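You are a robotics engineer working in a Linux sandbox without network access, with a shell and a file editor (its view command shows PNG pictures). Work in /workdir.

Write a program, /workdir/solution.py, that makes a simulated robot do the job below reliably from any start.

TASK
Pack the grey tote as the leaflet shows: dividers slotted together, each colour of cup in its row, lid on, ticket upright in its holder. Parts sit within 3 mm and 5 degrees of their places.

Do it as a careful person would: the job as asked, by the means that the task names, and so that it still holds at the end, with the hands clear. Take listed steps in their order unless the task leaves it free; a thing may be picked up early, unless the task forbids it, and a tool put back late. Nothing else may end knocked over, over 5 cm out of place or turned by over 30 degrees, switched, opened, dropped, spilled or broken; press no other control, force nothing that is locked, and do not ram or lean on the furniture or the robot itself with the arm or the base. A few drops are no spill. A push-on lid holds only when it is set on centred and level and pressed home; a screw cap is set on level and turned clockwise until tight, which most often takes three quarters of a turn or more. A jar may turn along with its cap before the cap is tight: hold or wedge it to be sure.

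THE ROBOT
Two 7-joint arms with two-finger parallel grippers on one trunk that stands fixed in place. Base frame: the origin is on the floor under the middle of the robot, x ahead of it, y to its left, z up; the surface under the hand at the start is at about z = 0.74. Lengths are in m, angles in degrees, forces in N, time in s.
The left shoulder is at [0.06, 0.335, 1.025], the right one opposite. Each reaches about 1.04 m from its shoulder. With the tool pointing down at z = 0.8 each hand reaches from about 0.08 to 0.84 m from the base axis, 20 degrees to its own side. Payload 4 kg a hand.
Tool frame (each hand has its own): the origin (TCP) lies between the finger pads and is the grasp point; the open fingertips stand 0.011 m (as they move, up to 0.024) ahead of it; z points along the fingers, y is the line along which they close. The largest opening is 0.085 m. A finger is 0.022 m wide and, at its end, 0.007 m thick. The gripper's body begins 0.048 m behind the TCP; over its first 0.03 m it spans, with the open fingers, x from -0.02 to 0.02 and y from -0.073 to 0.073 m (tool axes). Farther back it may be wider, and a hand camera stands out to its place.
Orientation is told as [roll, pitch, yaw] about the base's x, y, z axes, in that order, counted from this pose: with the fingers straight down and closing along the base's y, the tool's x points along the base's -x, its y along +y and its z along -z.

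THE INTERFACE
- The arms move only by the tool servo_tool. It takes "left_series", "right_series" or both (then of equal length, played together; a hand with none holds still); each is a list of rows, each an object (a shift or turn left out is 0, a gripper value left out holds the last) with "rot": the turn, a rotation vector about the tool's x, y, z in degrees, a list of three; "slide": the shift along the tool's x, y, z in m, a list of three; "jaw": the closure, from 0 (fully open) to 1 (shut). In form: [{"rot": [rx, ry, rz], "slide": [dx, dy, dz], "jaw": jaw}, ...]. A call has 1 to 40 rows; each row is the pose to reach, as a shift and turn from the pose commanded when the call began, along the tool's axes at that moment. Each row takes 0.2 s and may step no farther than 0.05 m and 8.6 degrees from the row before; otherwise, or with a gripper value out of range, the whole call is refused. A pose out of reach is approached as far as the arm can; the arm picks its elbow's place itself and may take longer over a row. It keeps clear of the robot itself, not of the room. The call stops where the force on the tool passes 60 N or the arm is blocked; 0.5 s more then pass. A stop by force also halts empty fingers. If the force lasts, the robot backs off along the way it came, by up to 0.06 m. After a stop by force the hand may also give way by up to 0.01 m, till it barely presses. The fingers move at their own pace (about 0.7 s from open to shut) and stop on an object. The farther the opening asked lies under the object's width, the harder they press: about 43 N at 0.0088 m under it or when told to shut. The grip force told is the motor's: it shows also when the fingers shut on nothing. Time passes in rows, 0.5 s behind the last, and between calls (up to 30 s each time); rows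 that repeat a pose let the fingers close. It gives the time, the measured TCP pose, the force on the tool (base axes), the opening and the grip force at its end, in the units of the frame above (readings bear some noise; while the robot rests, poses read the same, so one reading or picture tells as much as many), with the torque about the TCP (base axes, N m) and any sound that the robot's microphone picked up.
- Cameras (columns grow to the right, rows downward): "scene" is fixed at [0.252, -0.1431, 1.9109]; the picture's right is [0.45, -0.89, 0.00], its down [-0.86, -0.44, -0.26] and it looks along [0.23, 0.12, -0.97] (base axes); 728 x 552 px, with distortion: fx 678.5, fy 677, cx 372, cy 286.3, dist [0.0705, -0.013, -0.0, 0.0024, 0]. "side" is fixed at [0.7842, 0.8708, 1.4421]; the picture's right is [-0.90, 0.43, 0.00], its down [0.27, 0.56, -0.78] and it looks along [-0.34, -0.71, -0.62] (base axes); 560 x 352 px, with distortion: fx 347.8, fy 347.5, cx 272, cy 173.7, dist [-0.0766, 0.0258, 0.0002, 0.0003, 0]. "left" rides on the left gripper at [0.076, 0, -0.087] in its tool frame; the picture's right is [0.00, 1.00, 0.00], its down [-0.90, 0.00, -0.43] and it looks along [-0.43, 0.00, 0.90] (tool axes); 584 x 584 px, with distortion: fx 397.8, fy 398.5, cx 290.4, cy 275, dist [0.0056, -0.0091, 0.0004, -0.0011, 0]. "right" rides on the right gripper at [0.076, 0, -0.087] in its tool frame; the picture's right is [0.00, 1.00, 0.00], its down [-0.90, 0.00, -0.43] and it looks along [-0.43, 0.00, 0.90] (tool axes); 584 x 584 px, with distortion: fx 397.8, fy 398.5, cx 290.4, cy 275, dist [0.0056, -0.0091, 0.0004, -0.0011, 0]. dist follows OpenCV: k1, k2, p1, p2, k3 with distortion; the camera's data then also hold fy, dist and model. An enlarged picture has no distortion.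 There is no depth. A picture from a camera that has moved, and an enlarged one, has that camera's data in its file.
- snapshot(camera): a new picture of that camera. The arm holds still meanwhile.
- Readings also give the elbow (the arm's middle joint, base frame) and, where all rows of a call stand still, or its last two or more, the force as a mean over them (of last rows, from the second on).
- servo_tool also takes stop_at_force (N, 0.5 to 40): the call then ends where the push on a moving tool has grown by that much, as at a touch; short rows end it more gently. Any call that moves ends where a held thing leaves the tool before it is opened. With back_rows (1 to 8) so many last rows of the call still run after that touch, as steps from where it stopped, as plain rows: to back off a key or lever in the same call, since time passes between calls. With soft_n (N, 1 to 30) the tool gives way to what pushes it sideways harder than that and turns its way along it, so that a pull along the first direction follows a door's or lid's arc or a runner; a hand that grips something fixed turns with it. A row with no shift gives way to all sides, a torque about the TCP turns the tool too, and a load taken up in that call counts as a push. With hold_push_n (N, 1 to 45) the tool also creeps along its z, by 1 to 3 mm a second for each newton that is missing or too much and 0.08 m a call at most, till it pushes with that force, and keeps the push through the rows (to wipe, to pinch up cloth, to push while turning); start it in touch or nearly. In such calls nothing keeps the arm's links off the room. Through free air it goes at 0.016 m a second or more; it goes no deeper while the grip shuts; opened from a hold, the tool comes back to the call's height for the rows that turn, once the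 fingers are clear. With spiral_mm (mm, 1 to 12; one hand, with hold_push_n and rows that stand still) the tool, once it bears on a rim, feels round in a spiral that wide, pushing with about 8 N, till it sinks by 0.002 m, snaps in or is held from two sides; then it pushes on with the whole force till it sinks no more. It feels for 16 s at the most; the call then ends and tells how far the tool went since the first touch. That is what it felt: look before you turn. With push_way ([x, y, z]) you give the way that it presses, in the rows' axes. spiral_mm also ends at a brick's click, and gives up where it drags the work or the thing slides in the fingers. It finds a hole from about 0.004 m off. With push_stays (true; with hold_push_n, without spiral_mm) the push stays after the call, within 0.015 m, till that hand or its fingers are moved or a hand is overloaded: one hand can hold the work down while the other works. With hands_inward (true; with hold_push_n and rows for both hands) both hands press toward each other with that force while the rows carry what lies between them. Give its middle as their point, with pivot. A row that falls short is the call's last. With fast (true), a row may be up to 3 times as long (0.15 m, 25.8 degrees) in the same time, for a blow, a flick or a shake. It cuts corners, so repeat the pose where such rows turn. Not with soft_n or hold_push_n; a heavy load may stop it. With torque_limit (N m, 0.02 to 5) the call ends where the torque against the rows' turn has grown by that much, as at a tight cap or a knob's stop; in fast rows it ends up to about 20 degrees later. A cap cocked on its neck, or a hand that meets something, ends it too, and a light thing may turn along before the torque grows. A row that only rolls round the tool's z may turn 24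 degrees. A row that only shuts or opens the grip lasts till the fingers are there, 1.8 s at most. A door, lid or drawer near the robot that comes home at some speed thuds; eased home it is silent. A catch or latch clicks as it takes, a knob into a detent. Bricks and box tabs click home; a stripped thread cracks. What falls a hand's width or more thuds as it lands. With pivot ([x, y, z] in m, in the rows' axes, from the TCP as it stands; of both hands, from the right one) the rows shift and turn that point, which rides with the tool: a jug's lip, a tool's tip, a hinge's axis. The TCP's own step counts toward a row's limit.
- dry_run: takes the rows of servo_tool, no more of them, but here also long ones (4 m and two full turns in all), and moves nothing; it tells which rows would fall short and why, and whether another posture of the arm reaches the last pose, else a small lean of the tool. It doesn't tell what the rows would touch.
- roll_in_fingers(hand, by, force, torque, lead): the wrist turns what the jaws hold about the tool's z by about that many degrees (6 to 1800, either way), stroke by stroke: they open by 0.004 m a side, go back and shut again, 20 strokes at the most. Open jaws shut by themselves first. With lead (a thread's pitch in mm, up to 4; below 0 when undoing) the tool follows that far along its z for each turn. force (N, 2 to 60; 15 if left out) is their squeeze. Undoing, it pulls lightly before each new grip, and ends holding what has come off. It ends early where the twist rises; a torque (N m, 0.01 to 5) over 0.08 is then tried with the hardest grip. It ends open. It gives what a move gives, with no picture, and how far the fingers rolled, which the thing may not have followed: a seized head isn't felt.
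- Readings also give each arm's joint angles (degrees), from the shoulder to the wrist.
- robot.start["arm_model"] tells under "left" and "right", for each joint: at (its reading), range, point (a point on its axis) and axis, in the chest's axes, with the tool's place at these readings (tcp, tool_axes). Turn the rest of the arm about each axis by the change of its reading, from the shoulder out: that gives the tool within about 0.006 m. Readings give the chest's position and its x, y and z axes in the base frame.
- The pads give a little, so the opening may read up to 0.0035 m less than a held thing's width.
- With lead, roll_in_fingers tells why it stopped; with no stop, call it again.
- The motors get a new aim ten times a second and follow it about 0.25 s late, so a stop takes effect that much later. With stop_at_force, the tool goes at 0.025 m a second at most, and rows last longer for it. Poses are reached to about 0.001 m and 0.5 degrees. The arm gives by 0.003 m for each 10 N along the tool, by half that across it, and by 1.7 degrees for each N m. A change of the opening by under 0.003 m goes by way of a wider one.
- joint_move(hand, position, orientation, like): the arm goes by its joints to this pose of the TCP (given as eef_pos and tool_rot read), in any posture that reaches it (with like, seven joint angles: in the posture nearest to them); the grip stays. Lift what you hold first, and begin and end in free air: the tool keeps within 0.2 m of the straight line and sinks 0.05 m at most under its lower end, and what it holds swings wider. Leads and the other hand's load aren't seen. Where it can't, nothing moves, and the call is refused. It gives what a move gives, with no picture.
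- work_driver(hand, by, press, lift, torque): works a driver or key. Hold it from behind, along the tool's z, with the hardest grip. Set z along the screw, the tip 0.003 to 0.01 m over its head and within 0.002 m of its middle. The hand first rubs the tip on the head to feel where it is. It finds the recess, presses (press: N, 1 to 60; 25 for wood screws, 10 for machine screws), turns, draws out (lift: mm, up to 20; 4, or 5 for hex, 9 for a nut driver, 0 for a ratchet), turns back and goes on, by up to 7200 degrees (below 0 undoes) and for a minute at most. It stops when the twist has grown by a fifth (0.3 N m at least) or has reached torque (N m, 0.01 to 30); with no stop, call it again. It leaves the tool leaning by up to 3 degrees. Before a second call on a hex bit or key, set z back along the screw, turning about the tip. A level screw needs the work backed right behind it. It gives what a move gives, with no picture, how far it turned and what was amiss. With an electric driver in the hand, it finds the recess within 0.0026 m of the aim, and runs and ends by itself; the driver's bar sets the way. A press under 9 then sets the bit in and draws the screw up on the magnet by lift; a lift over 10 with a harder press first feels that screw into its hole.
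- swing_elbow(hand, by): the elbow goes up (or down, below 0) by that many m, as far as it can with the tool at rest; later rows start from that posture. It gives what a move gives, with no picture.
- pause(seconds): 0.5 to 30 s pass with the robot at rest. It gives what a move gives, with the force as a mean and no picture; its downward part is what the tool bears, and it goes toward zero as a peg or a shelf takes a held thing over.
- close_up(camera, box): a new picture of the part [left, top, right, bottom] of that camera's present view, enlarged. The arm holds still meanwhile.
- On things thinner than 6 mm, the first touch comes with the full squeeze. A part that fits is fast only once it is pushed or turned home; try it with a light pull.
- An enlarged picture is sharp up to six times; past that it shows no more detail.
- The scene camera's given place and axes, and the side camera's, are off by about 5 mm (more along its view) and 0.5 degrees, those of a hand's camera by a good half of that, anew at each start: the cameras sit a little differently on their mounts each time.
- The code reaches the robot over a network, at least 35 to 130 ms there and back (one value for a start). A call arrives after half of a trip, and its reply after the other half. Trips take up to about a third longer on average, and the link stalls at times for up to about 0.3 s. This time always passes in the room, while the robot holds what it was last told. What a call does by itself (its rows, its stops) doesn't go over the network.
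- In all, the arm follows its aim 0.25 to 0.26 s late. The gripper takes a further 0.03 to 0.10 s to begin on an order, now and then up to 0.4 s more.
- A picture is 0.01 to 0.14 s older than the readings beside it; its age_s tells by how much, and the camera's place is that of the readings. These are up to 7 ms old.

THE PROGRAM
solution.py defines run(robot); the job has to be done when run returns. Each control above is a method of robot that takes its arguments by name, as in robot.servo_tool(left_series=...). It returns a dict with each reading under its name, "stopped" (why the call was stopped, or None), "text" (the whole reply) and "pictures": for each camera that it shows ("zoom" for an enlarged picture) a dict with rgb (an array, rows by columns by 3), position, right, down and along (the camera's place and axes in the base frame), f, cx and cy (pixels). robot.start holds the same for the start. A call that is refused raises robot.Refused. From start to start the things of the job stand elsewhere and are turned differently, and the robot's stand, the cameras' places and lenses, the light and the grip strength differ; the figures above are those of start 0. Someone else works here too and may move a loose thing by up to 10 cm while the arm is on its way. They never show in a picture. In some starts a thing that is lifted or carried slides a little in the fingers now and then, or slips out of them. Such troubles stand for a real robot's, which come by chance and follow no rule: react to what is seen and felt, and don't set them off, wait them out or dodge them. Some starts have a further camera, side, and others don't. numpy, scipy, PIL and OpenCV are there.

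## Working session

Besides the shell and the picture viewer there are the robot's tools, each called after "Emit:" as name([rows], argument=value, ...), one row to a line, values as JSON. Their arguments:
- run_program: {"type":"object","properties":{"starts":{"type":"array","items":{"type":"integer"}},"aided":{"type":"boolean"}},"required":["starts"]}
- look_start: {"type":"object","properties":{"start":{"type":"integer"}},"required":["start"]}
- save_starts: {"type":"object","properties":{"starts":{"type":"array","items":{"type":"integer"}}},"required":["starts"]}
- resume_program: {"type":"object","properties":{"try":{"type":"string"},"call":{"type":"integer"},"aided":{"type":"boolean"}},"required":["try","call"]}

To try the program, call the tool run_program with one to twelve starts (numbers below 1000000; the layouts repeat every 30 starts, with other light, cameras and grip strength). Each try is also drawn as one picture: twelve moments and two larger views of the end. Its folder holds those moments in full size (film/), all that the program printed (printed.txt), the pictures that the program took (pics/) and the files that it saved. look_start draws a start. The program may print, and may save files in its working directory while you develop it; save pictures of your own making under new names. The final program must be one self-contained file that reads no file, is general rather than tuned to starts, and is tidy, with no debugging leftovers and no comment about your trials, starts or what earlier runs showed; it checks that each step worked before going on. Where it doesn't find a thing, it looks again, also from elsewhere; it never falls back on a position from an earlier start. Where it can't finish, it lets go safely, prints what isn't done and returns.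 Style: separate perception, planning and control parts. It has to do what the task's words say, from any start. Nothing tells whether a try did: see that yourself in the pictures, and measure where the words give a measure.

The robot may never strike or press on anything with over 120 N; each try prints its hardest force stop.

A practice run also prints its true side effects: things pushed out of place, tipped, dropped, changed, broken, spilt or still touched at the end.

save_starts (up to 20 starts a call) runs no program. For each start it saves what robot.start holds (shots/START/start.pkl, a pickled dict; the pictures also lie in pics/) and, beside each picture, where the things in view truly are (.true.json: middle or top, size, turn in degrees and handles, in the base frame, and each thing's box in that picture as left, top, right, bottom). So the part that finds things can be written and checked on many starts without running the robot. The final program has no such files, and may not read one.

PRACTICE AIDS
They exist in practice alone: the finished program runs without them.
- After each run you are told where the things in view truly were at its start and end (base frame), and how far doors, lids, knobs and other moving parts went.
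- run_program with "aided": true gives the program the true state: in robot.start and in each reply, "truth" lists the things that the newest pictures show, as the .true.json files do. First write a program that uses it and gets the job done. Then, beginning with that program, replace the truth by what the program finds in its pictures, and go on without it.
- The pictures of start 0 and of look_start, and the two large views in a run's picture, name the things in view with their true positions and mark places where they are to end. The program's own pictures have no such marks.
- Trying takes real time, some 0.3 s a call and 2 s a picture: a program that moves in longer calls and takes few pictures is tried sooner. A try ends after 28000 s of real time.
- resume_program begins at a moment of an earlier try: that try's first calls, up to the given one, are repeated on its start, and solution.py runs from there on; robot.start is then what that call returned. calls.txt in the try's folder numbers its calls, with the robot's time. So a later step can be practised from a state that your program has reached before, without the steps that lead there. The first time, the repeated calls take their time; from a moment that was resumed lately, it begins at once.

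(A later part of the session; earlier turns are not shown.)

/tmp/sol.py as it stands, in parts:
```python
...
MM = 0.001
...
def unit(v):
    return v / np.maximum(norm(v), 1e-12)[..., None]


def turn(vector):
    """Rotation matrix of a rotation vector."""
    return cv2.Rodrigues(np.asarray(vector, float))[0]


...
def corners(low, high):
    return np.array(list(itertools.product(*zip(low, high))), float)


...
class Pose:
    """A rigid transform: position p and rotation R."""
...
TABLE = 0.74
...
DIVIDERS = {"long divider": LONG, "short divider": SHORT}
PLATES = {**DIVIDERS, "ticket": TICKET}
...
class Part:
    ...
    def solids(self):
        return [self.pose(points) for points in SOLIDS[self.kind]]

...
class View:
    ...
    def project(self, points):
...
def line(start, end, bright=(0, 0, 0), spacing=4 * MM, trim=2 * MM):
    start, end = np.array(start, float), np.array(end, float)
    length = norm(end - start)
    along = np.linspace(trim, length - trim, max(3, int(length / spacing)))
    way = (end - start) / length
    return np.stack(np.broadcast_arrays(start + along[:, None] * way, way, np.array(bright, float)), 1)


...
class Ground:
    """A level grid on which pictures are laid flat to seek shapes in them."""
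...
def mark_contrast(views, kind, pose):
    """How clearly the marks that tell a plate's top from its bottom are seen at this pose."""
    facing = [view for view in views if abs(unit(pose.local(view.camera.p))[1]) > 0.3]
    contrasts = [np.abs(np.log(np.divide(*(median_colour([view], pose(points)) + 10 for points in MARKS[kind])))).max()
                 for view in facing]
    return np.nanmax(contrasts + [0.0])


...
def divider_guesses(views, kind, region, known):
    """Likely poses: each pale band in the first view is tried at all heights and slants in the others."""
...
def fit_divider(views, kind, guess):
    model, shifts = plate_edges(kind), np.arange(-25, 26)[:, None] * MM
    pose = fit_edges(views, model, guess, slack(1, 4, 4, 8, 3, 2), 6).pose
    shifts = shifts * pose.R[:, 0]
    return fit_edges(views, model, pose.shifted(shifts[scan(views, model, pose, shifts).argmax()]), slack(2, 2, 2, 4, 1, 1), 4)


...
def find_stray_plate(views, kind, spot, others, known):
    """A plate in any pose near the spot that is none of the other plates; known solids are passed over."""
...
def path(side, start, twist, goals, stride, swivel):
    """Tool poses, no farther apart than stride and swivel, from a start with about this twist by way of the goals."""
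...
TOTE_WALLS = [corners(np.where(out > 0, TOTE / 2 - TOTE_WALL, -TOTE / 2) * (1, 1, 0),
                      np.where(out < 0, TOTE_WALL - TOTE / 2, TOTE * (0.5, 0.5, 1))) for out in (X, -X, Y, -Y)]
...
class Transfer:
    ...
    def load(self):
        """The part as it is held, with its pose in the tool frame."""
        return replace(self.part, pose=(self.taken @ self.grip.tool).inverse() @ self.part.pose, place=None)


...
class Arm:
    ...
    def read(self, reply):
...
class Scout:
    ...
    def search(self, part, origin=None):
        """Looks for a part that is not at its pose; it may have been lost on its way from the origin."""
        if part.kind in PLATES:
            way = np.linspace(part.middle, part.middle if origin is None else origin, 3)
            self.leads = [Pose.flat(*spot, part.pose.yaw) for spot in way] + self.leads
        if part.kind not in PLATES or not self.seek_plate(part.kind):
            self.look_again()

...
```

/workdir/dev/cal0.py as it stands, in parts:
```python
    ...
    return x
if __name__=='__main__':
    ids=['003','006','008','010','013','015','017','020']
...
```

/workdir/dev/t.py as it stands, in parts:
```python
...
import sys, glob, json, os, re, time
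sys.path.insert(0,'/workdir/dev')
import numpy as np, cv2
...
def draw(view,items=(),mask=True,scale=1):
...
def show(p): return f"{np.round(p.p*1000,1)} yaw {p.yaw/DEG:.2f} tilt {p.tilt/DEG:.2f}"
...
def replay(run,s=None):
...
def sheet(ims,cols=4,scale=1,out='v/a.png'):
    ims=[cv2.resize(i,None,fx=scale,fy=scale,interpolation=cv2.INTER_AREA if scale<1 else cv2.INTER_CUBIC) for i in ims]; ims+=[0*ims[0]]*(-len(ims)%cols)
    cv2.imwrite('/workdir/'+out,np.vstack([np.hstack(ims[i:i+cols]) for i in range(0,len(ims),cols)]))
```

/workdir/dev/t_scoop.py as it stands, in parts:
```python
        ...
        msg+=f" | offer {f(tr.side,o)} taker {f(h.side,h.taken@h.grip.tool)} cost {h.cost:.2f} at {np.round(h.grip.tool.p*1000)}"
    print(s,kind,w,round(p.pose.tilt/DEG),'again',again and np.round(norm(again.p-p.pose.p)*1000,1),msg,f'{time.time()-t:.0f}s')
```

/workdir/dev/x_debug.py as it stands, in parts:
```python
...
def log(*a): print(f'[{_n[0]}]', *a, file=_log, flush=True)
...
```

```bash
cd /workdir; cat src/b_view.py
```

```text
# =============================================================== perception
# ---------------------------------------------------------------- pictures


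class Mount:
    """How a hand's camera truly sits, against its given place."""

    SLACK = np.array([3 * MM] * 3 + [0.35 * DEG] * 3)

    def __init__(self):
        self.error = Pose()
        self.known = False


class View:
    """A picture of a hand's camera, with its geometry."""

    def __init__(self, picture, mount, opening, sunk=0.0):
        """sunk tells how far the fingertips are hidden inside what they hold."""
        self.paint(picture["rgb"])
        left, _, right = np.linalg.svd(np.stack([picture[axis] for axis in ("right", "down", "along")], 1))
        self.given = Pose(picture["position"], left @ right)
        self.mount = mount
        self.focal = np.array([picture["f"], picture.get("fy", picture["f"])])
        self.centre = np.array([picture["cx"], picture["cy"]])
        self.lens = picture.get("dist", np.zeros(5))
        self.free = np.zeros(self.rgb.shape[:2], np.float32)
        self.free[3:-3, 3:-3] = 1
        tool = self.given @ CAMERA.inverse()
        for part in hand_parts(opening)[:11]:
            self.cover(tool(np.minimum(part, (1, 1, fingertip(opening) - sunk))), 5 if mount.known else 14)

    def paint(self, rgb):
        self.rgb = cv2.GaussianBlur(rgb.astype(np.float32), (0, 0), 0.7)
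        self.slopes = [cv2.Sobel(self.rgb, -1, *order, scale=1 / 8) for order in ((1, 0), (0, 1))]

    @property
    def camera(self):
        return self.given @ self.mount.error

    def project(self, points):
        local = self.camera.local(points)
        x, y = np.moveaxis(np.clip(local[..., :2] / np.maximum(local[..., 2:], 1e-3), -2, 2), -1, 0)
        k1, k2, p1, p2, k3 = self.lens
        r2 = np.minimum(x * x + y * y, 1.5)
        scale = 1 + r2 * (k1 + r2 * (k2 + r2 * k3))
        bent = (x * scale + 2 * p1 * x * y + p2 * (r2 + 2 * x * x),
                y * scale + 2 * p2 * x * y + p1 * (r2 + 2 * y * y))
        return np.stack(bent, -1) * self.focal + self.centre

    def hull(self, points):
        """Pixels round the image of a convex thing, and which of its points they are."""
        pixels = self.project(points).astype(np.float32)
        order = cv2.convexHull(pixels, returnPoints=False).ravel()
        return pixels[order], order

    def cover(self, points, margin=3):
        """Marks the image of a convex thing as hiding what lies behind it."""
        outline = np.round(self.hull(points)[0]).astype(np.int32)
        cv2.fillConvexPoly(self.free, outline, 0)
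        cv2.polylines(self.free, [outline], True, 0, 2 * margin)

    def without(self, *things):
        """A copy of this view in which these convex things are covered."""
        other = copy.copy(self)
        other.free = self.free.copy()
        for points in things:
            other.cover(points)
        return other

    def blurred(self, width):
        """A copy of this view whose edges are felt from farther away."""
        other = copy.copy(self)
        other.paint(cv2.GaussianBlur(self.rgb, (0, 0), width) * width)
        return other

    def silhouette(self, feature, points):
        """A copy of this view that shows only a convex patch of some colour, the one near these points."""
        near, drawn = np.zeros((2,) + self.free.shape, np.uint8)
        cv2.fillConvexPoly(near, np.round(self.hull(points)[0]).astype(np.int32), 1)
        count, labels = cv2.connectedComponents(cv2.morphologyEx(
            (feature(self.rgb) > 0.5).astype(np.uint8), cv2.MORPH_OPEN, np.ones((3, 3))))
        sizes = np.bincount(labels[near > 0], minlength=count) * (np.arange(count) > 0)
        if sizes.max() > 30:
            cv2.fillConvexPoly(drawn, cv2.convexHull(np.argwhere(labels == sizes.argmax())[:, ::-1].astype(np.int32)), 100)
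        other = copy.copy(self)
        other.paint(np.dstack([drawn] * 3))
        return other

    @staticmethod
    def sample(image, pixels):
        grid = pixels.reshape(len(pixels), -1, 2).astype(np.float32)
        return cv2.remap(image, grid, None, cv2.INTER_LINEAR).reshape(pixels.shape[:-1] + image.shape[2:])

    def shows(self, pixels):
        return self.sample(self.free, pixels) > 0.99

    def colours(self, points):
        """Colours at those of the points that the picture shows."""
        pixels = self.project(points)
        return self.sample(self.rgb, pixels)[self.shows(pixels)]

    def edge_strength(self, pixels, normals, bright):
        """How clearly an edge with these normals runs through the pixels.

        Where bright is not 0, it tells on which side the edge must be lighter.
        """
        gx, gy = (self.sample(slope, pixels) for slope in self.slopes)
        nx, ny = normals[..., :1], normals[..., 1:]
        across, along = gx * nx + gy * ny, gy * nx - gx * ny
        strength = np.where(bright == 0, norm(across) / np.sqrt(3), across.mean(-1) * bright)
        return strength - 0.5 * norm(along) / np.sqrt(3)


# ------------------------------------------------------------- edge models
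# A model lists the edges that a view shows of a thing, in the thing's frame:
# an array of (point, tangent, way to the lighter side or 0) for each sample.


def line(start, end, bright=(0, 0, 0), spacing=4 * MM, trim=2 * MM):
    start, end = np.array(start, float), np.array(end, float)
    length = norm(end - start)
    along = np.linspace(trim, length - trim, max(3, int(length / spacing)))
    way = (end - start) / length
    return np.stack(np.broadcast_arrays(start + along[:, None] * way, way, np.array(bright, float)), 1)


def ring(radius, height, bright=0, count=36):
    out = circle(1, 0, count)
    return np.stack([out * radius + Z * height, np.cross(Z, out), out * bright], 1)


def rectangle(size, height, bright=0, **style):
    """The four sides of a level rectangle, each with its outward direction."""
    for out, along in ((X, Y), (-X, Y), (Y, X), (-Y, X)):
        middle, half = out * size / 2 + Z * height, along * size / 2
        yield out, line(middle - half, middle + half, -out * bright, **style)


def outline(view, pose, points, count=56):
    """Edge samples round the image of a convex thing."""
    pixels, order = view.hull(pose(points))
    loop = points[np.append(order, order[0])]
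    lengths = norm(np.roll(pixels, -1, 0) - pixels) + 1e-6
    ends = np.cumsum(lengths)
    at = (np.arange(count) + 0.5) / count * ends[-1]
    index = np.searchsorted(ends, at)
    sides = loop[index + 1] - loop[index]
    share = (ends[index] - at) / lengths[index]
    return np.stack([loop[index + 1] - sides * share[:, None], unit(sides), np.zeros((count, 3))], 1)


def rim_edges(size, eye):
    """Top edges of a box that stand out against what lies below."""
    return [edges for out, edges in rectangle(size, size[2], trim=6 * MM) if out @ eye < abs(out) @ size / 2]


def tote_edges(view, pose):
    """The rim is rounded, so its outline shows a little under its top."""
    eye = pose.local(view.camera.p)
    edges = []
    for out, outer in rectangle(TOTE, TOTE[2] - MM, 1, trim=6 * MM):
        edges.append(outer if out @ eye < abs(out) @ TOTE / 2 else outer[::4])
    return np.concatenate(edges)


def lid_edges(view, pose):
    edges = rim_edges(LID, pose.local(view.camera.p))
    handle = outline(view, pose, corners(*block(HANDLE, LID[2])))
    return np.concatenate(edges + [handle])


def strip_edges(size):
    """Model of a divider seen from above: its top face is a light strip between the chamfered corners."""
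    x, y, z = size[0] / 2 - CHAMFER, size[1] / 2, size[2]
    edges = np.concatenate(
        [line((-x, side * y, z), (x, side * y, z), -side * Y) for side in (-1, 1)]
        + [line((side * x, -0.4 * MM, z), (side * x, 0.4 * MM, z), -side * X, trim=0) for side in (-1, 1)])
    return lambda view, pose: edges


def plate_edges(kind):
    return lambda view, pose: outline(view, pose, SOLIDS[kind][0], 90)


ticket_edges = plate_edges("ticket")


def ticket_top_edges(view, pose):
    """The edges of the ticket that stand out over the lid."""
    edges = outline(view, pose, SOLIDS["ticket"][0], 150)
    return edges[edges[:, 0, 2] > 0.052]


CUP_RIM, CUP_LIP = ring(CUP_RADIUS, CUP_HEIGHT), ring(CUP_BORE, CUP_HEIGHT, 1)


def cup_edges(view, pose):
    edges, eye = outline(view, pose, CUP_POINTS), pose.local(view.camera.p)
    if eye[2] - CUP_HEIGHT < 0.3 * norm(eye):
        return edges
    near = CUP_RIM[:, 0, :2] @ eye[:2] > CUP_RADIUS ** 2
    return np.concatenate([edges, CUP_RIM[near], CUP_LIP])


def cup_rim_edges(view, pose):
    return np.concatenate([CUP_RIM, CUP_LIP])


# ------------------------------------------------------------ fitting edges


def place_edges(view, pose, model):
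    """A model's samples as points, pixels, image normals and lighter sides."""
    edges = model(view, pose)
    points = pose(edges[:, 0])
    pixels, ahead, aside = view.project(points + 1e-4 * np.stack([0 * points, *(
        edges[:, k] @ pose.R.T for k in (1, 2))]))
    normals = unit(ahead - pixels) @ [[0, 1], [-1, 0]]
    return points, pixels, normals, np.sign(((aside - pixels) * normals).sum(1))


def match_edges(view, pose, model, reach):
    """Seeks the picture's edge within reach (pixels) of each sample shown.

    Gives the samples that found one (in the thing's frame), where they found
    it, their normals, and how many samples were shown.
    """
    points, pixels, normals, bright = place_edges(view, pose, model)
    shown = view.shows(pixels)
    if not shown.any():
        return np.zeros((0, 3)), np.zeros((0, 2)), np.zeros((0, 2)), 0
    points, pixels, normals, bright = points[shown], pixels[shown], normals[shown], bright[shown]
    offsets = np.arange(-np.ceil(reach) - 1, np.ceil(reach) + 1.1, 0.5)
    probes = pixels[:, None] + normals[:, None] * offsets[:, None]
    strength = view.edge_strength(probes, normals[:, None], bright[:, None])
    before, here, after = strength[:, :-4], strength[:, 2:-2], strength[:, 4:]
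    peaks = (here >= strength[:, 1:-3]) & (here > strength[:, 3:-1]) & (here > 2.0)
    merit = np.sqrt(np.abs(here)) * peaks * np.exp(-0.7 * (offsets[2:-2] / reach) ** 2)
    best = np.arange(len(points)), merit.argmax(1)
    bend = np.minimum(before[best] - 2 * here[best] + after[best], -1e-6)
    offset = offsets[2:-2][best[1]] + np.clip(0.5 * (before[best] - after[best]) / bend, -0.5, 0.5)
    found = merit[best] > 0
    return pose.local(points[found]), (pixels + normals * offset[:, None])[found], normals[found], shown.sum()


@dataclass
class Fit:
    pose: Pose
    support: float
    shown: int
    doubt: np.ndarray

    def good(self, support=0.6, shown=30):
        return self.support >= support and self.shown >= shown


def slack(x, y, z, roll, pitch, yaw):
    """How far a guess may be off, in mm and degrees along the thing's axes."""
    return np.array([x * MM, y * MM, z * MM, roll * DEG, pitch * DEG, yaw * DEG])


def fit_edges(views, model, guess, spread, reach=8.0, mounts=()):
    """Moves a model until its edges lie on those of the pictures.

    The given mounts are adjusted along with the pose. Very close pictures show
    more than the model holds, so their pixels are counted in coarser grains.
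    """
    pose = guess
    grains = [np.clip(0.16 / norm(guess(model(view, guess)[:, 0]) - view.camera.p).min(), 1, 2.2) for view in views]
    sigma = np.concatenate([spread] + [Mount.SLACK] * len(mounts))
    reaches = [reach * 0.6 ** k for k in range(8) if reach * 0.6 ** k > 2] + [2.0, 1.5]
    for span in reaches:
        matches = [match_edges(view, pose, model, span * grain) for view, grain in zip(views, grains)]
        for _ in range(4):
            rows, errors = [], []
            for view, grain, (local, seen, normals, _) in zip(views, grains, matches):
                points, camera, normals = pose(local), view.camera, normals / grain
                rays = camera.local(points)
                pull = normals * view.focal / rays[:, 2:]
                pull = np.column_stack([pull, -(pull * rays[:, :2]).sum(1) / rays[:, 2]])
                own = pull @ camera.R.T @ pose.R
                moves = np.hstack([pull, np.cross(rays, pull)])
                rows.append(np.hstack([own, np.cross(local, own)] + [-moves * (view.mount is m) for m in mounts]))
                errors.append(((view.project(points) - seen) * normals).sum(1))
            rows, errors = np.vstack(rows), np.concatenate(errors)
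            weights = 1 / (1 + (3 * errors / span) ** 2) ** 2 / (span / 1.5) ** 2
            drift = np.concatenate([guess.step_to(pose)] + [Pose().step_to(m.error) for m in mounts])
            stiffness = rows.T * weights @ rows + np.diag(sigma ** -2.0)
            step = -np.linalg.solve(stiffness, rows.T @ (weights * errors) + drift / sigma ** 2)
            pose = pose @ Pose.of(step[:6])
            for k, mount in enumerate(mounts, 1):
                mount.error = mount.error @ Pose.of(step[6 * k:6 * k + 6])
    shown = sum(match[3] for match in matches)
    support = (np.abs(errors) < 0.8).sum() / max(shown, 1)
    return Fit(pose, support, shown, np.sqrt(np.diag(np.linalg.inv(stiffness))))


def scan(views, model, pose, shifts):
    """How well a model's edges are borne out at each of these small shifts."""
    total, count = np.zeros(len(shifts)), np.zeros(len(shifts))
    for view in views:
        points, pixels, normals, bright = place_edges(view, pose, model)
        middle = points.mean(0)
        probes = pixels + (view.project(middle + shifts) - view.project(middle))[:, None]
        strength = np.maximum(view.edge_strength(probes, normals, bright), 0)
        shown = view.shows(probes)
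        total += (strength / (strength + 5) * shown).sum(1)
        count += shown.sum(1)
    return total / (count + 15)


def level_shifts(span, step):
    ticks = np.arange(-span, span + step / 2, step)
    return np.array([(x, y, 0) for x in ticks for y in ticks])
```

```bash
cd /workdir; cat > dev/t_seek.py <<'E'
"""finder on the views of recorded seek_plate calls: t_seek.py run start firstlook kind ..."""
import sys; sys.path.insert(0,'/workdir/dev')
from t import *
def cases(run,s):
    d=pickle.load(open(f'/workdir/runs/{run}_start{s}/data.pkl','rb')); log=open(f'/workdir/runs/{run}_start{s}/log.txt').read().split('\n')
    out=[]; kind=None; pend=[]
    for l in log:
        m=re.search(r'TAKE (long divider|short divider|ticket)',l)
        if m: kind=m[1]
        m=re.search(r'look (\d+) . .*write_off/search/seek_plate/views_across',l)
        if m: pend.append(int(m[1]))
        if 'SEEK' in l and pend:
            out+=[(pend[i],kind,l.split('SEEK')[1]) for i in range(0,len(pend),3)]; pend=[]
    return out
def solve(run,s,i,kind,verbose=False):
    R=replay(run,s); vs=[R[i+j] for j in range(3)]; sc=vs[0].scene
    others=[p for p in sc.loose+sc.packed if p.kind in DIVIDERS]
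    known=[p.solids[0] for p in others]+[sc.tote(w[w[:,2]>0]) for w in TOTE_WALLS]
    c=vs[0].camera; ray=c.R@unit(np.array([0,-.22,1])); spot=c.p+ray*(TABLE+.02-c.p[2])/ray[2]
    if verbose:
        for g in divider_guesses(vs,kind,Ground(spot,(.22,.22)),known):
            f=fit_divider(vs,kind,g); print('   ',show(g),'->',show(f.pose),f'{f.support:.2f} {f.shown}',[round(mark_contrast(vs,kind,p),2) for p in (f.pose,f.pose@Pose(Z*.036,turn(Y*np.pi)))])
    return vs,find_stray_plate(vs,kind,spot,others,known)
if __name__=='__main__':
    ims=[]
    for a in sys.argv[1:]:
        run,s,*only=a.split(':')
        for i,kind,was in cases(run,s):
            if only and str(i) not in only: continue
            t=time.time(); vs,p=solve(run,s,i,kind,bool(only)); print(run,s,i,was,'=>',p and show(p.pose),f'{time.time()-t:.0f}s',flush=True)
E
python3 dev/t_seek.py 023:126:86:89 023:140:46
```

```text
    [535.7 320.8 748. ] yaw 90.00 tilt 0.00 -> [536.  319.9 748.2] yaw 88.90 tilt 0.15 0.91 270 [np.float64(0.17), np.float64(0.03)]
    [535.7 319.5 748. ] yaw 90.00 tilt 4.00 -> [536.  319.9 748.2] yaw 88.90 tilt 0.15 0.91 270 [np.float64(0.17), np.float64(0.03)]
    [545.3 322.  748.7] yaw 90.00 tilt 15.51 -> [546.6 320.6 747.5] yaw 89.48 tilt 16.51 0.57 270 [np.float64(0.18), np.float64(0.06)]
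    [535.7 298.5 748. ] yaw 90.00 tilt 0.00 -> [536.  319.9 748.2] yaw 88.90 tilt 0.15 0.91 270 [np.float64(0.17), np.float64(0.03)]
    [545.3 299.4 744.7] yaw 90.00 tilt 15.51 -> [546.5 320.6 747.7] yaw 89.56 tilt 16.53 0.57 270 [np.float64(0.17), np.float64(0.05)]
    [545.3 298.2 744.6] yaw 90.00 tilt 15.00 -> [547.1 319.  745.7] yaw 88.94 tilt 16.47 0.57 270 [np.float64(0.15), np.float64(0.05)]
    [535.7 343.1 748. ] yaw 90.00 tilt 0.00 -> [536.  319.9 748.2] yaw 88.90 tilt 0.14 0.91 270 [np.float64(0.17), np.float64(0.03)]
    [545.3 344.3 748.7] yaw 90.00 tilt 15.51 -> [546.6 319.3 747.4] yaw 89.46 tilt 16.54 0.56 270 [np.float64(0.17), np.float64(0.03)]
    [545.3 343.1 748.6] yaw 90.00 tilt 15.00 -> [545.9 319.7 749.7] yaw 88.93 tilt 16.24 0.70 270 [np.float64(0.26), np.float64(0.04)]
    [377.2 309.4 806. ] yaw 177.50 tilt 90.00 -> [387.1 309.3 804.1] yaw 178.50 tilt 89.05 0.12 75 [np.float64(0.01), np.float64(0.04)]
    [373.7 310.2 797.5] yaw 177.50 tilt 75.39 -> [349.7 310.5 802.7] yaw 176.57 tilt 74.65 0.15 40 [np.float64(0.03), np.float64(0.03)]
    [339.8 306.6 746. ] yaw 177.50 tilt 90.00 -> [338.9 308.1 747. ] yaw 178.48 tilt 88.55 0.14 72 [np.float64(0.02), np.float64(0.02)]
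    [396.2 304.4 806. ] yaw 177.50 tilt 90.00 -> [383.1 306.1 801.3] yaw 177.17 tilt 89.13 0.03 66 [np.float64(0.0), np.float64(0.13)]
    [395.1 305.1 797.5] yaw 177.50 tilt 75.39 -> [391.  306.3 796. ] yaw 177.77 tilt 81.23 0.18 77 [np.float64(0.0), np.float64(0.02)]
    [398.8 339.7 801.5] yaw 177.50 tilt 75.39 -> [392.4 338.7 799.6] yaw 177.16 tilt 75.96 0.10 87 [np.float64(0.05), np.float64(0.0)]
    [387.4 304.4 746. ] yaw 177.50 tilt 90.00 -> [392.4 304.6 744.2] yaw 176.32 tilt 91.97 0.07 110 [np.float64(0.0), np.float64(0.08)]
    [389.  339.8 741.3] yaw 177.50 tilt 75.00 -> [394.  339.9 739.9] yaw 178.78 tilt 76.05 0.06 122 [np.float64(0.09), np.float64(0.01)]
    [387.5 305.1 741.3] yaw 177.50 tilt 75.00 -> [393.  307.6 739.3] yaw 177.27 tilt 77.88 0.10 111 [np.float64(0.0), np.float64(0.09)]
    [478.7 289.2 746. ] yaw 87.50 tilt 90.00 -> [478.4 312.  745.8] yaw 88.65 tilt 89.24 0.60 270 [np.float64(0.02), np.float64(0.03)]
    [479.8 289.6 745.3] yaw 87.50 tilt 75.00 -> [478.4 312.  745.8] yaw 88.65 tilt 89.19 0.60 270 [np.float64(0.02), np.float64(0.03)]
    [479.2 289.6 750. ] yaw 87.50 tilt 90.00 -> [478.4 311.9 745.8] yaw 88.63 tilt 89.17 0.60 270 [np.float64(0.02), np.float64(0.03)]
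    [479.2 268.3 750. ] yaw 87.50 tilt 90.00 -> [477.5 273.7 746. ] yaw 88.61 tilt 89.89 0.57 270 [np.float64(0.12), np.float64(0.08)]
    [514.  266.1 741.3] yaw 87.50 tilt 75.00 -> [512.2 273.6 736.5] yaw 88.61 tilt 72.73 0.53 270 [np.float64(0.09), np.float64(0.14)]
    [478.7 267.6 746. ] yaw 87.50 tilt 90.00 -> [477.5 273.7 746. ] yaw 88.62 tilt 89.89 0.57 270 [np.float64(0.12), np.float64(0.08)]
    [397.2 343.9 806. ] yaw 0.00 tilt 90.00 -> [397.9 344.9 804.9] yaw 0.74 tilt 90.67 0.11 83 [np.float64(0.14), np.float64(0.03)]
    [398.3 343.3 801.5] yaw 0.00 tilt 75.39 -> [391.5 343.8 798.8] yaw 0.77 tilt 76.71 0.06 78 [np.float64(0.05), np.float64(0.01)]
    [398.3 308.5 801.5] yaw 0.00 tilt 75.39 -> [383.9 308.8 797.2] yaw -0.16 tilt 77.25 0.00 70 [np.float64(0.01), np.float64(0.12)]
023 126 86  short divider [778.1 -33.8 760.4] yaw 79.1 tilt 1.8 => [545.9 319.7 749.7] yaw 88.93 tilt 16.24 27s
    [767.9 -86.6 764. ] yaw 80.00 tilt 0.00 -> [766.6 -93.8 760.4] yaw 78.98 tilt 2.00 0.61 256 [np.float64(0.14), np.float64(0.01)]
    [767.  -84.8 768. ] yaw 80.00 tilt 4.00 -> [766.5 -94.6 760.4] yaw 78.98 tilt 2.10 0.60 253 [np.float64(0.13), np.float64(0.01)]
    [766.5 -87.3 768. ] yaw 80.00 tilt 4.00 -> [767.7 -86.9 767. ] yaw 78.75 tilt 5.86 0.42 245 [np.float64(0.15), np.float64(0.0)]
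    [777.5 -36.8 764. ] yaw 80.00 tilt 0.00 -> [780.2 -25.6 760.4] yaw 79.08 tilt 2.53 0.62 255 [np.float64(0.07), np.float64(0.01)]
    [777.7 -35.6 764. ] yaw 80.00 tilt 4.00 -> [779.5 -25.3 760.5] yaw 79.07 tilt 1.38 0.59 255 [np.float64(0.07), np.float64(0.01)]
    [776.  -38.2 768. ] yaw 80.00 tilt 4.00 -> [779.5 -27.7 763.5] yaw 78.89 tilt 4.06 0.42 253 [np.float64(0.18), np.float64(0.01)]
    [772.2 -58.9 768. ] yaw 80.00 tilt 4.00 -> [777.8 -36.5 762.9] yaw 78.81 tilt 5.13 0.42 254 [np.float64(0.21), np.float64(0.0)]
    [772.9 -55.2 768.2] yaw 80.00 tilt 8.00 -> [769.9 -78.2 765.5] yaw 79.33 tilt 6.97 0.36 253 [np.float64(0.07), np.float64(0.0)]
    [772.6 -56.5 768. ] yaw 80.00 tilt 4.00 -> [778.8 -33.6 760.4] yaw 79.08 tilt 2.85 0.61 256 [np.float64(0.19), np.float64(0.01)]
    [523.2   1.  769.6] yaw 157.50 tilt 75.75 -> [524.3   1.8 770.8] yaw 158.60 tilt 80.12 0.19 64 [np.float64(0.03), np.float64(0.02)]
    [522.9   1.1 769.5] yaw 157.50 tilt 75.39 -> [521.3  -0.3 770.9] yaw 158.52 tilt 74.75 0.24 55 [np.float64(0.05), np.float64(0.01)]
    [546.8  -6.5 809. ] yaw 157.50 tilt 60.00 -> [525.8   1.5 808.7] yaw 157.93 tilt 61.10 0.11 55 [np.float64(0.05), np.float64(0.02)]
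    [575.8  13.9 761.3] yaw 162.50 tilt 45.00 -> [583.7  10.8 760.3] yaw 162.95 tilt 47.00 0.15 124 [np.float64(0.49), np.float64(0.79)]
    [576.8  23.9 765.4] yaw 162.50 tilt 75.04 -> [587.8  19.1 763.9] yaw 163.14 tilt 77.91 0.16 134 [np.float64(0.59), np.float64(0.67)]
    [574.9  14.2 761.3] yaw 162.50 tilt 45.14 -> [583.4  10.3 761.2] yaw 162.50 tilt 44.76 0.17 126 [np.float64(0.51), np.float64(0.71)]
    [511.1   5.8 785.5] yaw 157.50 tilt 75.39 -> [516.9   3.8 783.8] yaw 158.08 tilt 75.86 0.09 58 [np.float64(0.01), np.float64(0.02)]
    [516.8   2.9 798. ] yaw 157.50 tilt 90.00 -> [526.   -1.5 797.1] yaw 156.98 tilt 89.15 0.15 60 [np.float64(0.02), np.float64(0.02)]
    [532.2  34.9 797.4] yaw 157.50 tilt 75.15 -> [527.   38.5 798.4] yaw 158.08 tilt 75.46 0.15 48 [np.float64(0.02), np.float64(0.03)]
    [674.2 -45.6 749.3] yaw 80.00 tilt 75.00 -> [678.2 -22.5 747.2] yaw 78.99 tilt 77.65 0.39 270 [np.float64(0.1), np.float64(0.13)]
    [674.1 -45.9 749.4] yaw 80.00 tilt 75.04 -> [678.5 -22.1 746.4] yaw 79.48 tilt 76.24 0.35 270 [np.float64(0.1), np.float64(0.15)]
    [673.6 -45.5 750. ] yaw 80.00 tilt 90.00 -> [677.5 -22.8 749. ] yaw 79.48 tilt 88.04 0.44 270 [np.float64(0.1), np.float64(0.1)]
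    [628.9  11.8 741. ] yaw 80.00 tilt 60.00 -> [626.   -5.  738.4] yaw 78.98 tilt 57.36 0.45 270 [np.float64(0.03), np.float64(0.04)]
    [629.6  11.7 745. ] yaw 80.00 tilt 60.08 -> [627.3  -8.4 742.5] yaw 80.12 tilt 56.62 0.30 270 [np.float64(0.12), np.float64(0.06)]
    [630.5   8.5 753.1] yaw 80.00 tilt 60.32 -> [629.1  -6.6 752.5] yaw 79.86 tilt 60.28 0.34 270 [np.float64(0.06), np.float64(0.25)]
    [621.1 -35.3 745. ] yaw 80.00 tilt 60.00 -> [627.2 -11.7 743.8] yaw 79.61 tilt 56.78 0.31 270 [np.float64(0.12), np.float64(0.04)]
    [621.  -35.9 745. ] yaw 80.00 tilt 60.08 -> [625.9 -11.6 742.8] yaw 80.61 tilt 58.48 0.32 270 [np.float64(0.12), np.float64(0.08)]
    [622.3 -36.7 753.1] yaw 80.00 tilt 60.32 -> [618.9 -58.8 754.8] yaw 79.82 tilt 61.04 0.29 270 [np.float64(0.56), np.float64(0.4)]
023 126 89  short divider [778.1 -33.8 760.4] yaw 79.1 tilt 1.8 => None 31s
    [483.  417.2 760. ] yaw 87.50 tilt 4.00 -> [485.3 412.2 755.9] yaw 88.34 tilt 7.68 0.87 270 [np.float64(0.1), np.float64(0.02)]
    [483.  417.3 796.2] yaw 87.50 tilt 8.00 -> [482.3 411.3 795.5] yaw 88.23 tilt 9.50 0.39 270 [np.float64(0.11), np.float64(0.43)]
    [482.9 414.9 792. ] yaw 87.50 tilt 0.00 -> [482.1 405.4 791.8] yaw 88.37 tilt 0.92 0.43 270 [np.float64(0.39), np.float64(0.3)]
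    [481.2 390.4 792. ] yaw 87.50 tilt 4.00 -> [481.5 407.6 792.2] yaw 87.77 tilt 3.84 0.42 270 [np.float64(0.07), np.float64(0.37)]
    [490.7 387.3 756.7] yaw 87.50 tilt 15.51 -> [492.5 412.4 757.6] yaw 88.35 tilt 17.80 0.69 270 [np.float64(0.17), np.float64(0.01)]
    [481.3 391.6 792.2] yaw 87.50 tilt 8.00 -> [481.6 407.4 793.3] yaw 88.48 tilt 8.17 0.43 270 [np.float64(0.15), np.float64(0.49)]
    [482.9 433.  796. ] yaw 87.50 tilt 4.00 -> [482.3 420.3 792.2] yaw 88.35 tilt 5.75 0.60 270 [np.float64(0.07), np.float64(0.08)]
    [483.  434.2 796.2] yaw 87.50 tilt 8.00 -> [482.3 421.5 792.3] yaw 88.35 tilt 5.72 0.60 270 [np.float64(0.09), np.float64(0.04)]
    [482.9 431.7 796. ] yaw 87.50 tilt 0.00 -> [482.2 410.6 796. ] yaw 88.44 tilt 1.65 0.41 270 [np.float64(0.12), np.float64(0.17)]
    [484.1 414.4 784.7] yaw 87.50 tilt 15.51 -> [486.1 421.  780. ] yaw 87.45 tilt 17.47 0.51 270 [np.float64(0.01), np.float64(0.05)]
    [484.  413.2 784.6] yaw 87.50 tilt 15.00 -> [484.8 416.  784.2] yaw 86.40 tilt 17.46 0.44 270 [np.float64(0.01), np.float64(0.27)]
    [483.9 412.1 780.7] yaw 87.50 tilt 15.51 -> [482.3 410.5 779. ] yaw 88.35 tilt 12.17 0.35 270 [np.float64(0.01), np.float64(0.07)]
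    [483.8 393.9 780.7] yaw 85.00 tilt 15.51 -> [485.1 403.7 780. ] yaw 85.31 tilt 17.74 0.42 270 [np.float64(0.01), np.float64(0.06)]
    [483.9 393.6 748. ] yaw 85.00 tilt 0.00 -> [485.7 408.8 748.8] yaw 86.11 tilt 2.71 0.43 270 [np.float64(0.1), np.float64(0.0)]
    [483.9 395.1 780.6] yaw 85.00 tilt 15.00 -> [484.9 404.8 780.9] yaw 86.12 tilt 17.33 0.44 270 [np.float64(0.01), np.float64(0.07)]
    [485.8 431.4 780.6] yaw 87.50 tilt 15.00 -> [486.  419.6 779.9] yaw 87.49 tilt 17.26 0.52 270 [np.float64(0.01), np.float64(0.08)]
    [485.8 433.  776.7] yaw 87.50 tilt 15.51 -> [485.2 418.4 777.3] yaw 88.20 tilt 15.80 0.40 270 [np.float64(0.01), np.float64(0.01)]
    [485.9 433.8 780.8] yaw 87.50 tilt 16.96 -> [486.5 427.9 780.1] yaw 88.87 tilt 18.80 0.48 270 [np.float64(0.01), np.float64(0.1)]
    [461.1 419.  754.6] yaw 87.50 tilt 30.95 -> [462.9 414.8 754. ] yaw 88.32 tilt 27.61 0.53 270 [np.float64(0.04), np.float64(0.1)]
    [461.1 417.9 754.4] yaw 87.50 tilt 30.24 -> [462.9 414.8 754. ] yaw 88.32 tilt 27.62 0.53 270 [np.float64(0.03), np.float64(0.1)]
    [485.3 416.2 776.7] yaw 87.50 tilt 15.51 -> [485.3 418.9 777.5] yaw 88.25 tilt 15.90 0.40 270 [np.float64(0.01), np.float64(0.01)]
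    [458.9 395.7 750.4] yaw 87.50 tilt 30.24 -> [460.4 413.4 753.2] yaw 87.27 tilt 29.31 0.31 270 [np.float64(0.23), np.float64(0.11)]
    [459.  396.8 750.6] yaw 87.50 tilt 30.95 -> [462.2 417.1 753.2] yaw 86.98 tilt 28.69 0.49 270 [np.float64(0.16), np.float64(0.08)]
    [459.  394.8 754.4] yaw 87.50 tilt 30.00 -> [460.8 415.9 757.8] yaw 88.37 tilt 31.24 0.39 270 [np.float64(0.04), np.float64(0.14)]
    [334.6 409.8 773.4] yaw 7.50 tilt 75.04 -> [341.7 411.1 773.8] yaw 7.63 tilt 74.55 0.07 99 [np.float64(0.02), np.float64(0.02)]
    [334.8 410.5 778. ] yaw 7.50 tilt 90.00 -> [334.7 410.9 775.7] yaw 7.74 tilt 89.90 0.18 94 [np.float64(0.01), np.float64(0.03)]
    [338.4 410.2 781.4] yaw 7.50 tilt 75.15 -> [341.1 410.9 783.2] yaw 8.36 tilt 70.99 0.12 95 [np.float64(0.01), np.float64(0.02)]
023 140 46  short divider [482.  404.8 826.8] yaw -91.7 tilt 174.4 => None 26s
```

```bash
cd /workdir; cat > /tmp/a.py <<'E'
exec(open('/workdir/dev/t.py').read())
import pickle
R=replay('023',125); sc=R[22].scene
plates=[p for p in R[20].scene.loose if p.kind in PLATES]
print([(p.kind,show(p.pose)) for p in plates])
def wire(im,v,pts,k):
    px=(v.project(pts)+.5)*k-.5
    for i,j in itertools.combinations(range(8),2):
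        if bin(i^j).count('1')==1: cv2.line(im,tuple(np.round(px[i]*4).astype(int)),tuple(np.round(px[j]*4).astype(int)),(0,0,255),1,cv2.LINE_AA,2)
ims=[]
for i in (93,94,95,98):
    v=R[i]; k=4; im=draw(v,mask=False,scale=k)
    for p in plates:
        for s in (-1,1):
            x={'long divider':63.5,'short divider':47.5,'ticket':17}[p.kind]*s
            wire(im,v,p.pose(corners((x-5,-9,0),(x+5,9,14))*MM),k)
    c=v.project(np.array([[.54,.29,.75]]))[0]*k
    ims.append(cv2.getRectSubPix(im,(780,640),(float(max(390,c[0])),float(c[1]))))
sheet(ims,2,1)
E
python3 /tmp/a.py
```

```text
[('long divider', '[610.3 352.6 745.9] yaw -90.10 tilt 0.09'), ('long divider', '[583.8 352.7 746.1] yaw 89.89 tilt 0.08'), ('short divider', '[504.2 390.4 746.5] yaw -90.16 tilt 0.08'), ('short divider', '[557.2 352.8 746.3] yaw -90.05 tilt 0.01'), ('short divider', '[530.7 390.2 746.5] yaw -90.14 tilt 0.05'), ('ticket', '[504.  242.6 747.3] yaw 87.23 tilt 0.08')]
```

View /workdir/v/a.png

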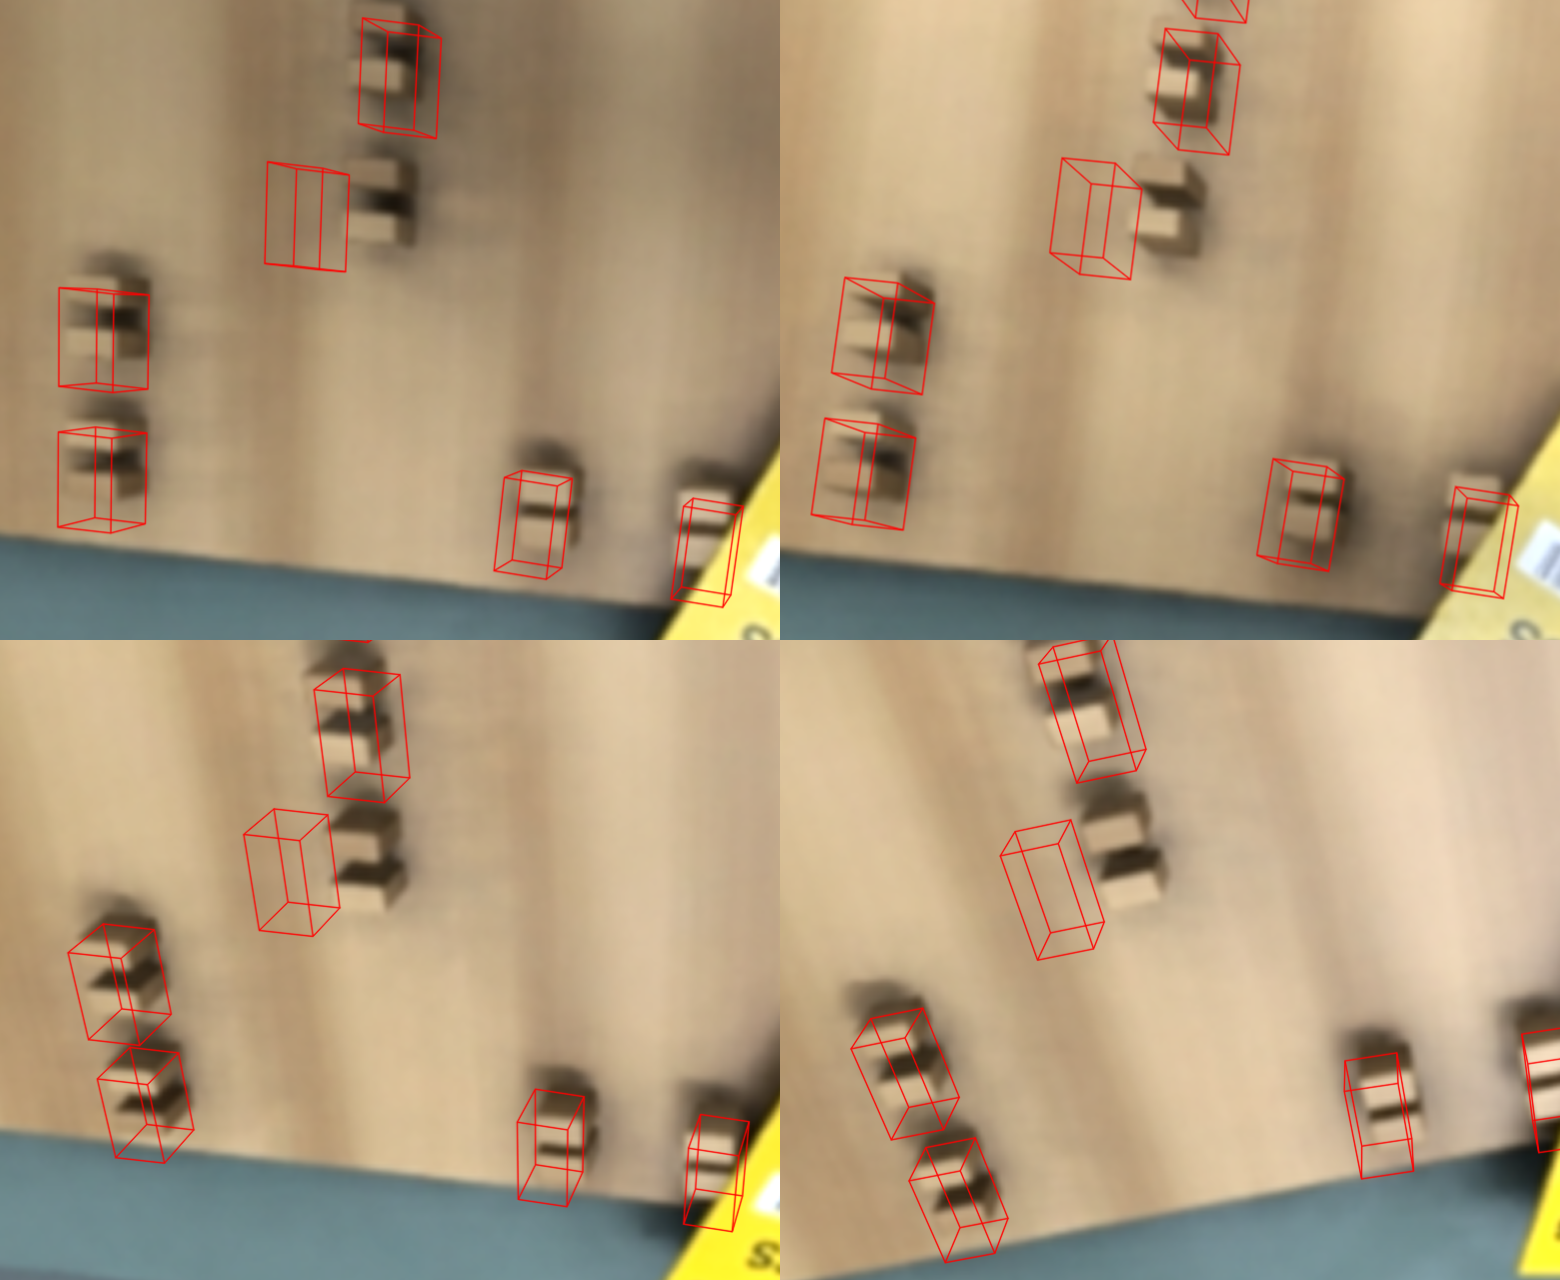

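```bash
cd /workdir; cp -r src src_023; sed -n '/^def remeasure_divider/,$p' src/c_find.py | head -120; sed -n 1,92p src/c_find.py
```

```text
def remeasure_divider(divider, views):
    """The first view has to show the divider whole, since only its ends tell where its middle is."""
    guess, model = divider.pose, MODELS[divider.kind]
    if not divider.place:
        seen = [part.pose for part in find_standing_dividers(views[:1], Ground(guess.p, (0.25, 0.25)))
                if part.kind == divider.kind and (np.abs(guess.local(part.pose.p)) < (0.08, 0.01, 1)).all()]
        if not seen:
            return None
        guess = Pose.flat(*seen[0].p, guess.yaw + wrap(seen[0].yaw - guess.yaw, np.pi))
    for view in views:
        fit = fit_edges([view], model, guess, slack(2, 3, 0.3, 0.1, 0.1, 2), 8)
        guess = fit.pose
    return fit.pose if fit.good(0.45) else None


def remeasure_lid(lid, views):
    fit = fit_edges(views, lid_edges, scanned(views[:1], lid_edges, [lid.pose], 0.008)[0], slack(5, 5, 3, 1.5, 1.5, 2), 6)
    return fit.pose if fit.good(0.45) else None


def remeasure_ticket(ticket, views):
    """The first two views have to show its faces."""
    fit = fit_ticket(views[:2], ticket_top_edges if ticket.place else ticket_edges, ticket.pose, slack(8, 8, 1, 3, 0.3, 6))
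    return fit.pose if fit.good(0.4) else None


def remeasure_stray(plate, views):
    """The first three views have to show it from above and from either side."""
    if plate.kind == "ticket":
        fit = fit_ticket(views[:3], ticket_edges, plate.pose, slack(8, 8, 8, 8, 8, 8))
    else:
        fit = fit_divider(views[:3], plate.kind, plate.pose)
    return fit.pose if fit.good(0.5) and mark_contrast(views[:3], plate.kind, fit.pose) > 0.15 else None


def remeasure(part, views):
    """The part's pose from close views, the last of which must bear it out; None if it is not there."""
    if part.stray:
        pose, model = remeasure_stray(part, views), plate_edges(part.kind)
    else:
        pose = {"cup": remeasure_cup, "lid": remeasure_lid, "ticket": remeasure_ticket}.get(
            part.kind, remeasure_divider)(part, views)
        model = MODELS.get(part.kind, cup_rim_edges if part.upright else cup_edges)
    last = pose and fit_edges(views[-1:], model, pose, slack(1.5, 1.5, 1.5, 1, 1, 1.5), 6)
    return pose if last and (last.shown < 15 or last.support > 0.35) else None


def track_tote(views, tote, covered):
    """The tote's pose if it stands about where it stood, else None; covered tells that its lid is on."""
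    model, frame = (lid_edges, LID_PLACE) if covered else (tote_edges, Pose())
    fit = fit_edges(views, model, tote @ frame, slack(1.5, 1.5, 0.3, 0.03, 0.03, 0.7), 9)
    return Pose.flat(*fit.pose.p[:2], TABLE, fit.pose.yaw) if fit.good(0.55, 12) else None


def find_packed(part, views, place):
    """The pose of a part that should be at this place in the tote; None if it is not there."""
    if part.kind == "cup":
        colour, pose, score = standing_cup(views, place.p, 0.006, place.p[2:])
        return Pose(pose.p, place.R) if colour == part.colour and score > 0.45 else None
    if part.kind in DIVIDERS:
        rises = Z * np.arange(-2, 30, 0.5)[:, None] * MM
        scores = scan(views, MODELS[part.kind], place, rises) - rises[:, 2]
        fit = fit_edges(views, MODELS[part.kind], place.shifted(rises[scores.argmax()]), slack(0.3, 0.2, 3, 0.1, 2, 0.1), 5)
    elif part.kind == "lid":
        fit = fit_edges(views, lid_edges, place, slack(3, 3, 4, 3, 3, 3), 10)
    else:
        fit = fit_ticket(views, ticket_top_edges, place, slack(2, 1, 8, 3, 3, 1))
    return fit.pose if fit.good(0.45) else None


def held_cup(view, expected):
    """The pose of a cup that hangs on the fingers, as far as it can be made out."""
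    fit = fit_edges([view], cup_edges, expected, slack(2, 1, 3, 1.5, 1.5, 0.01), 12)
    return fit.pose if fit.good(0.3) else expected


def held_plate(view, kind, expected):
    """The pose of a plate that is held across its breadth, as far as it can be made out."""
    spread = slack(0.5, 3, 5, 3, 0.3, 4) if kind == "ticket" else slack(5, 3, 0.5, 4, 0.3, 3)
    fit = fit_edges([view], plate_edges(kind), expected, spread, 12)
    return fit.pose if fit.good(0.4, 20) else expected


# ------------------------------------------------------ seeking from above


class Ground:
    """A level grid on which pictures are laid flat to seek shapes in them."""

    def __init__(self, middle=(0.66, 0.0), span=(0.48, 0.80), cell=2 * MM):
        self.cell = cell
        self.shape = tuple(fft.next_fast_len(int(2 * half / cell)) for half in span)
        self.origin = np.array(middle[:2]) - np.array(self.shape) * cell / 2
        self.places = self.origin + np.moveaxis(np.indices(self.shape), 0, -1) * cell

    def field(self, views, height, feature):
        """A feature of the flattened pictures, as a mean over those that show the place."""
        points = np.dstack([self.places, np.full(self.shape, height)])
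        total, count = 0, 0
        for view in views:
            pixels = view.project(points)
            shown = cv2.erode(view.shows(pixels).astype(np.float32), None)
            total, count = total + feature(view.sample(view.rgb, pixels)) * shown, count + shown
        return total / np.maximum(count, 1)

    def match(self, values, points, weights, yaws, turning=False):
        """Best score and yaw, at each place, of a template of weighted points.

        With turning, values and weights are edge directions as doubled angles.
        """
        spectrum = fft.fft2(values.astype(np.complex64))
        best, best_yaw = np.full(self.shape, -np.inf), np.zeros(self.shape)
        for yaw in yaws:
            cells = np.round(Pose.flat(0, 0, 0, yaw)(points)[:, :2] / self.cell).astype(int) % self.shape
            kernel = np.zeros(self.shape, np.complex64)
            np.add.at(kernel, tuple(cells.T), weights * (np.exp(2j * yaw) if turning else 1))
            score = fft.ifft2(spectrum * fft.fft2(kernel).conj()).real
            best_yaw[score > best] = yaw
            best = np.maximum(best, score)
        return best, best_yaw

    def peaks(self, score, yaw, least, spacing, most):
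        """The best separate places of a match, as level poses on the table."""
        score, found = score.copy(), []
        while len(found) < most and score.max() > least:
            cell = np.unravel_index(score.argmax(), self.shape)
            found.append(Pose.flat(*self.places[cell], TABLE, yaw[cell]))
            score[norm(self.places - self.places[cell]) < spacing] = -np.inf
        return found

    def seek_outline(self, views, height, edges, yaws, least, spacing, most):
        """Level poses at which the pictures show these edges at this height."""
        directions = -(edges[:, 1, 0] + 1j * edges[:, 1, 1]) ** 2 / len(edges)
        matched = self.match(self.field(views, height, edge_directions), edges[:, 0], directions, yaws, True)
        return self.peaks(*matched, least, spacing, most)


def edge_directions(rgb):
    slope = (cv2.Sobel(rgb, -1, 0, 1, scale=1 / 8) + 1j * cv2.Sobel(rgb, -1, 1, 0, scale=1 / 8))
    doubled = (slope ** 2).mean(-1)
    doubled *= 1 / (np.abs(doubled) + 30)
    return cv2.GaussianBlur(doubled.real, (0, 0), 0.8) + 1j * cv2.GaussianBlur(doubled.imag, (0, 0), 0.8)


def paleness(rgb):
    return np.clip((rgb.min(-1) - 70) / 50, 0, 1)


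def yellowness(rgb):
    return np.clip(((rgb[..., :2].min(-1) - rgb[..., 2]) / (rgb.sum(-1) + 30) - 0.16) / 0.08, 0, 1)


def pale_ridges(rgb):
    pale = np.ascontiguousarray(rgb.min(-1))
    return np.clip(cv2.morphologyEx(pale, cv2.MORPH_TOPHAT, np.ones((5, 5))) / (pale + 10) / 0.4, 0, 1)


def median_colour(views, points):
    colours = np.concatenate([view.colours(points) for view in views])
    return np.median(colours, 0) if len(colours) >= 4 else np.full(3, np.nan)


def patch(size, height, middle=(0, 0), count=6):
    """A small level grid of points."""
    ticks = np.linspace(-0.5, 0.5, count)
    return np.array([(middle[0] + u * size[0], middle[1] + v * size[1], height) for u in ticks for v in ticks])


# ------------------------------------------------------------ tote and lid

BOX_OUTLINE = np.concatenate([edges for _, edges in rectangle(TOTE, 0)])
HALF_CIRCLE = np.arange(0, 180, 2.5) * DEG
```

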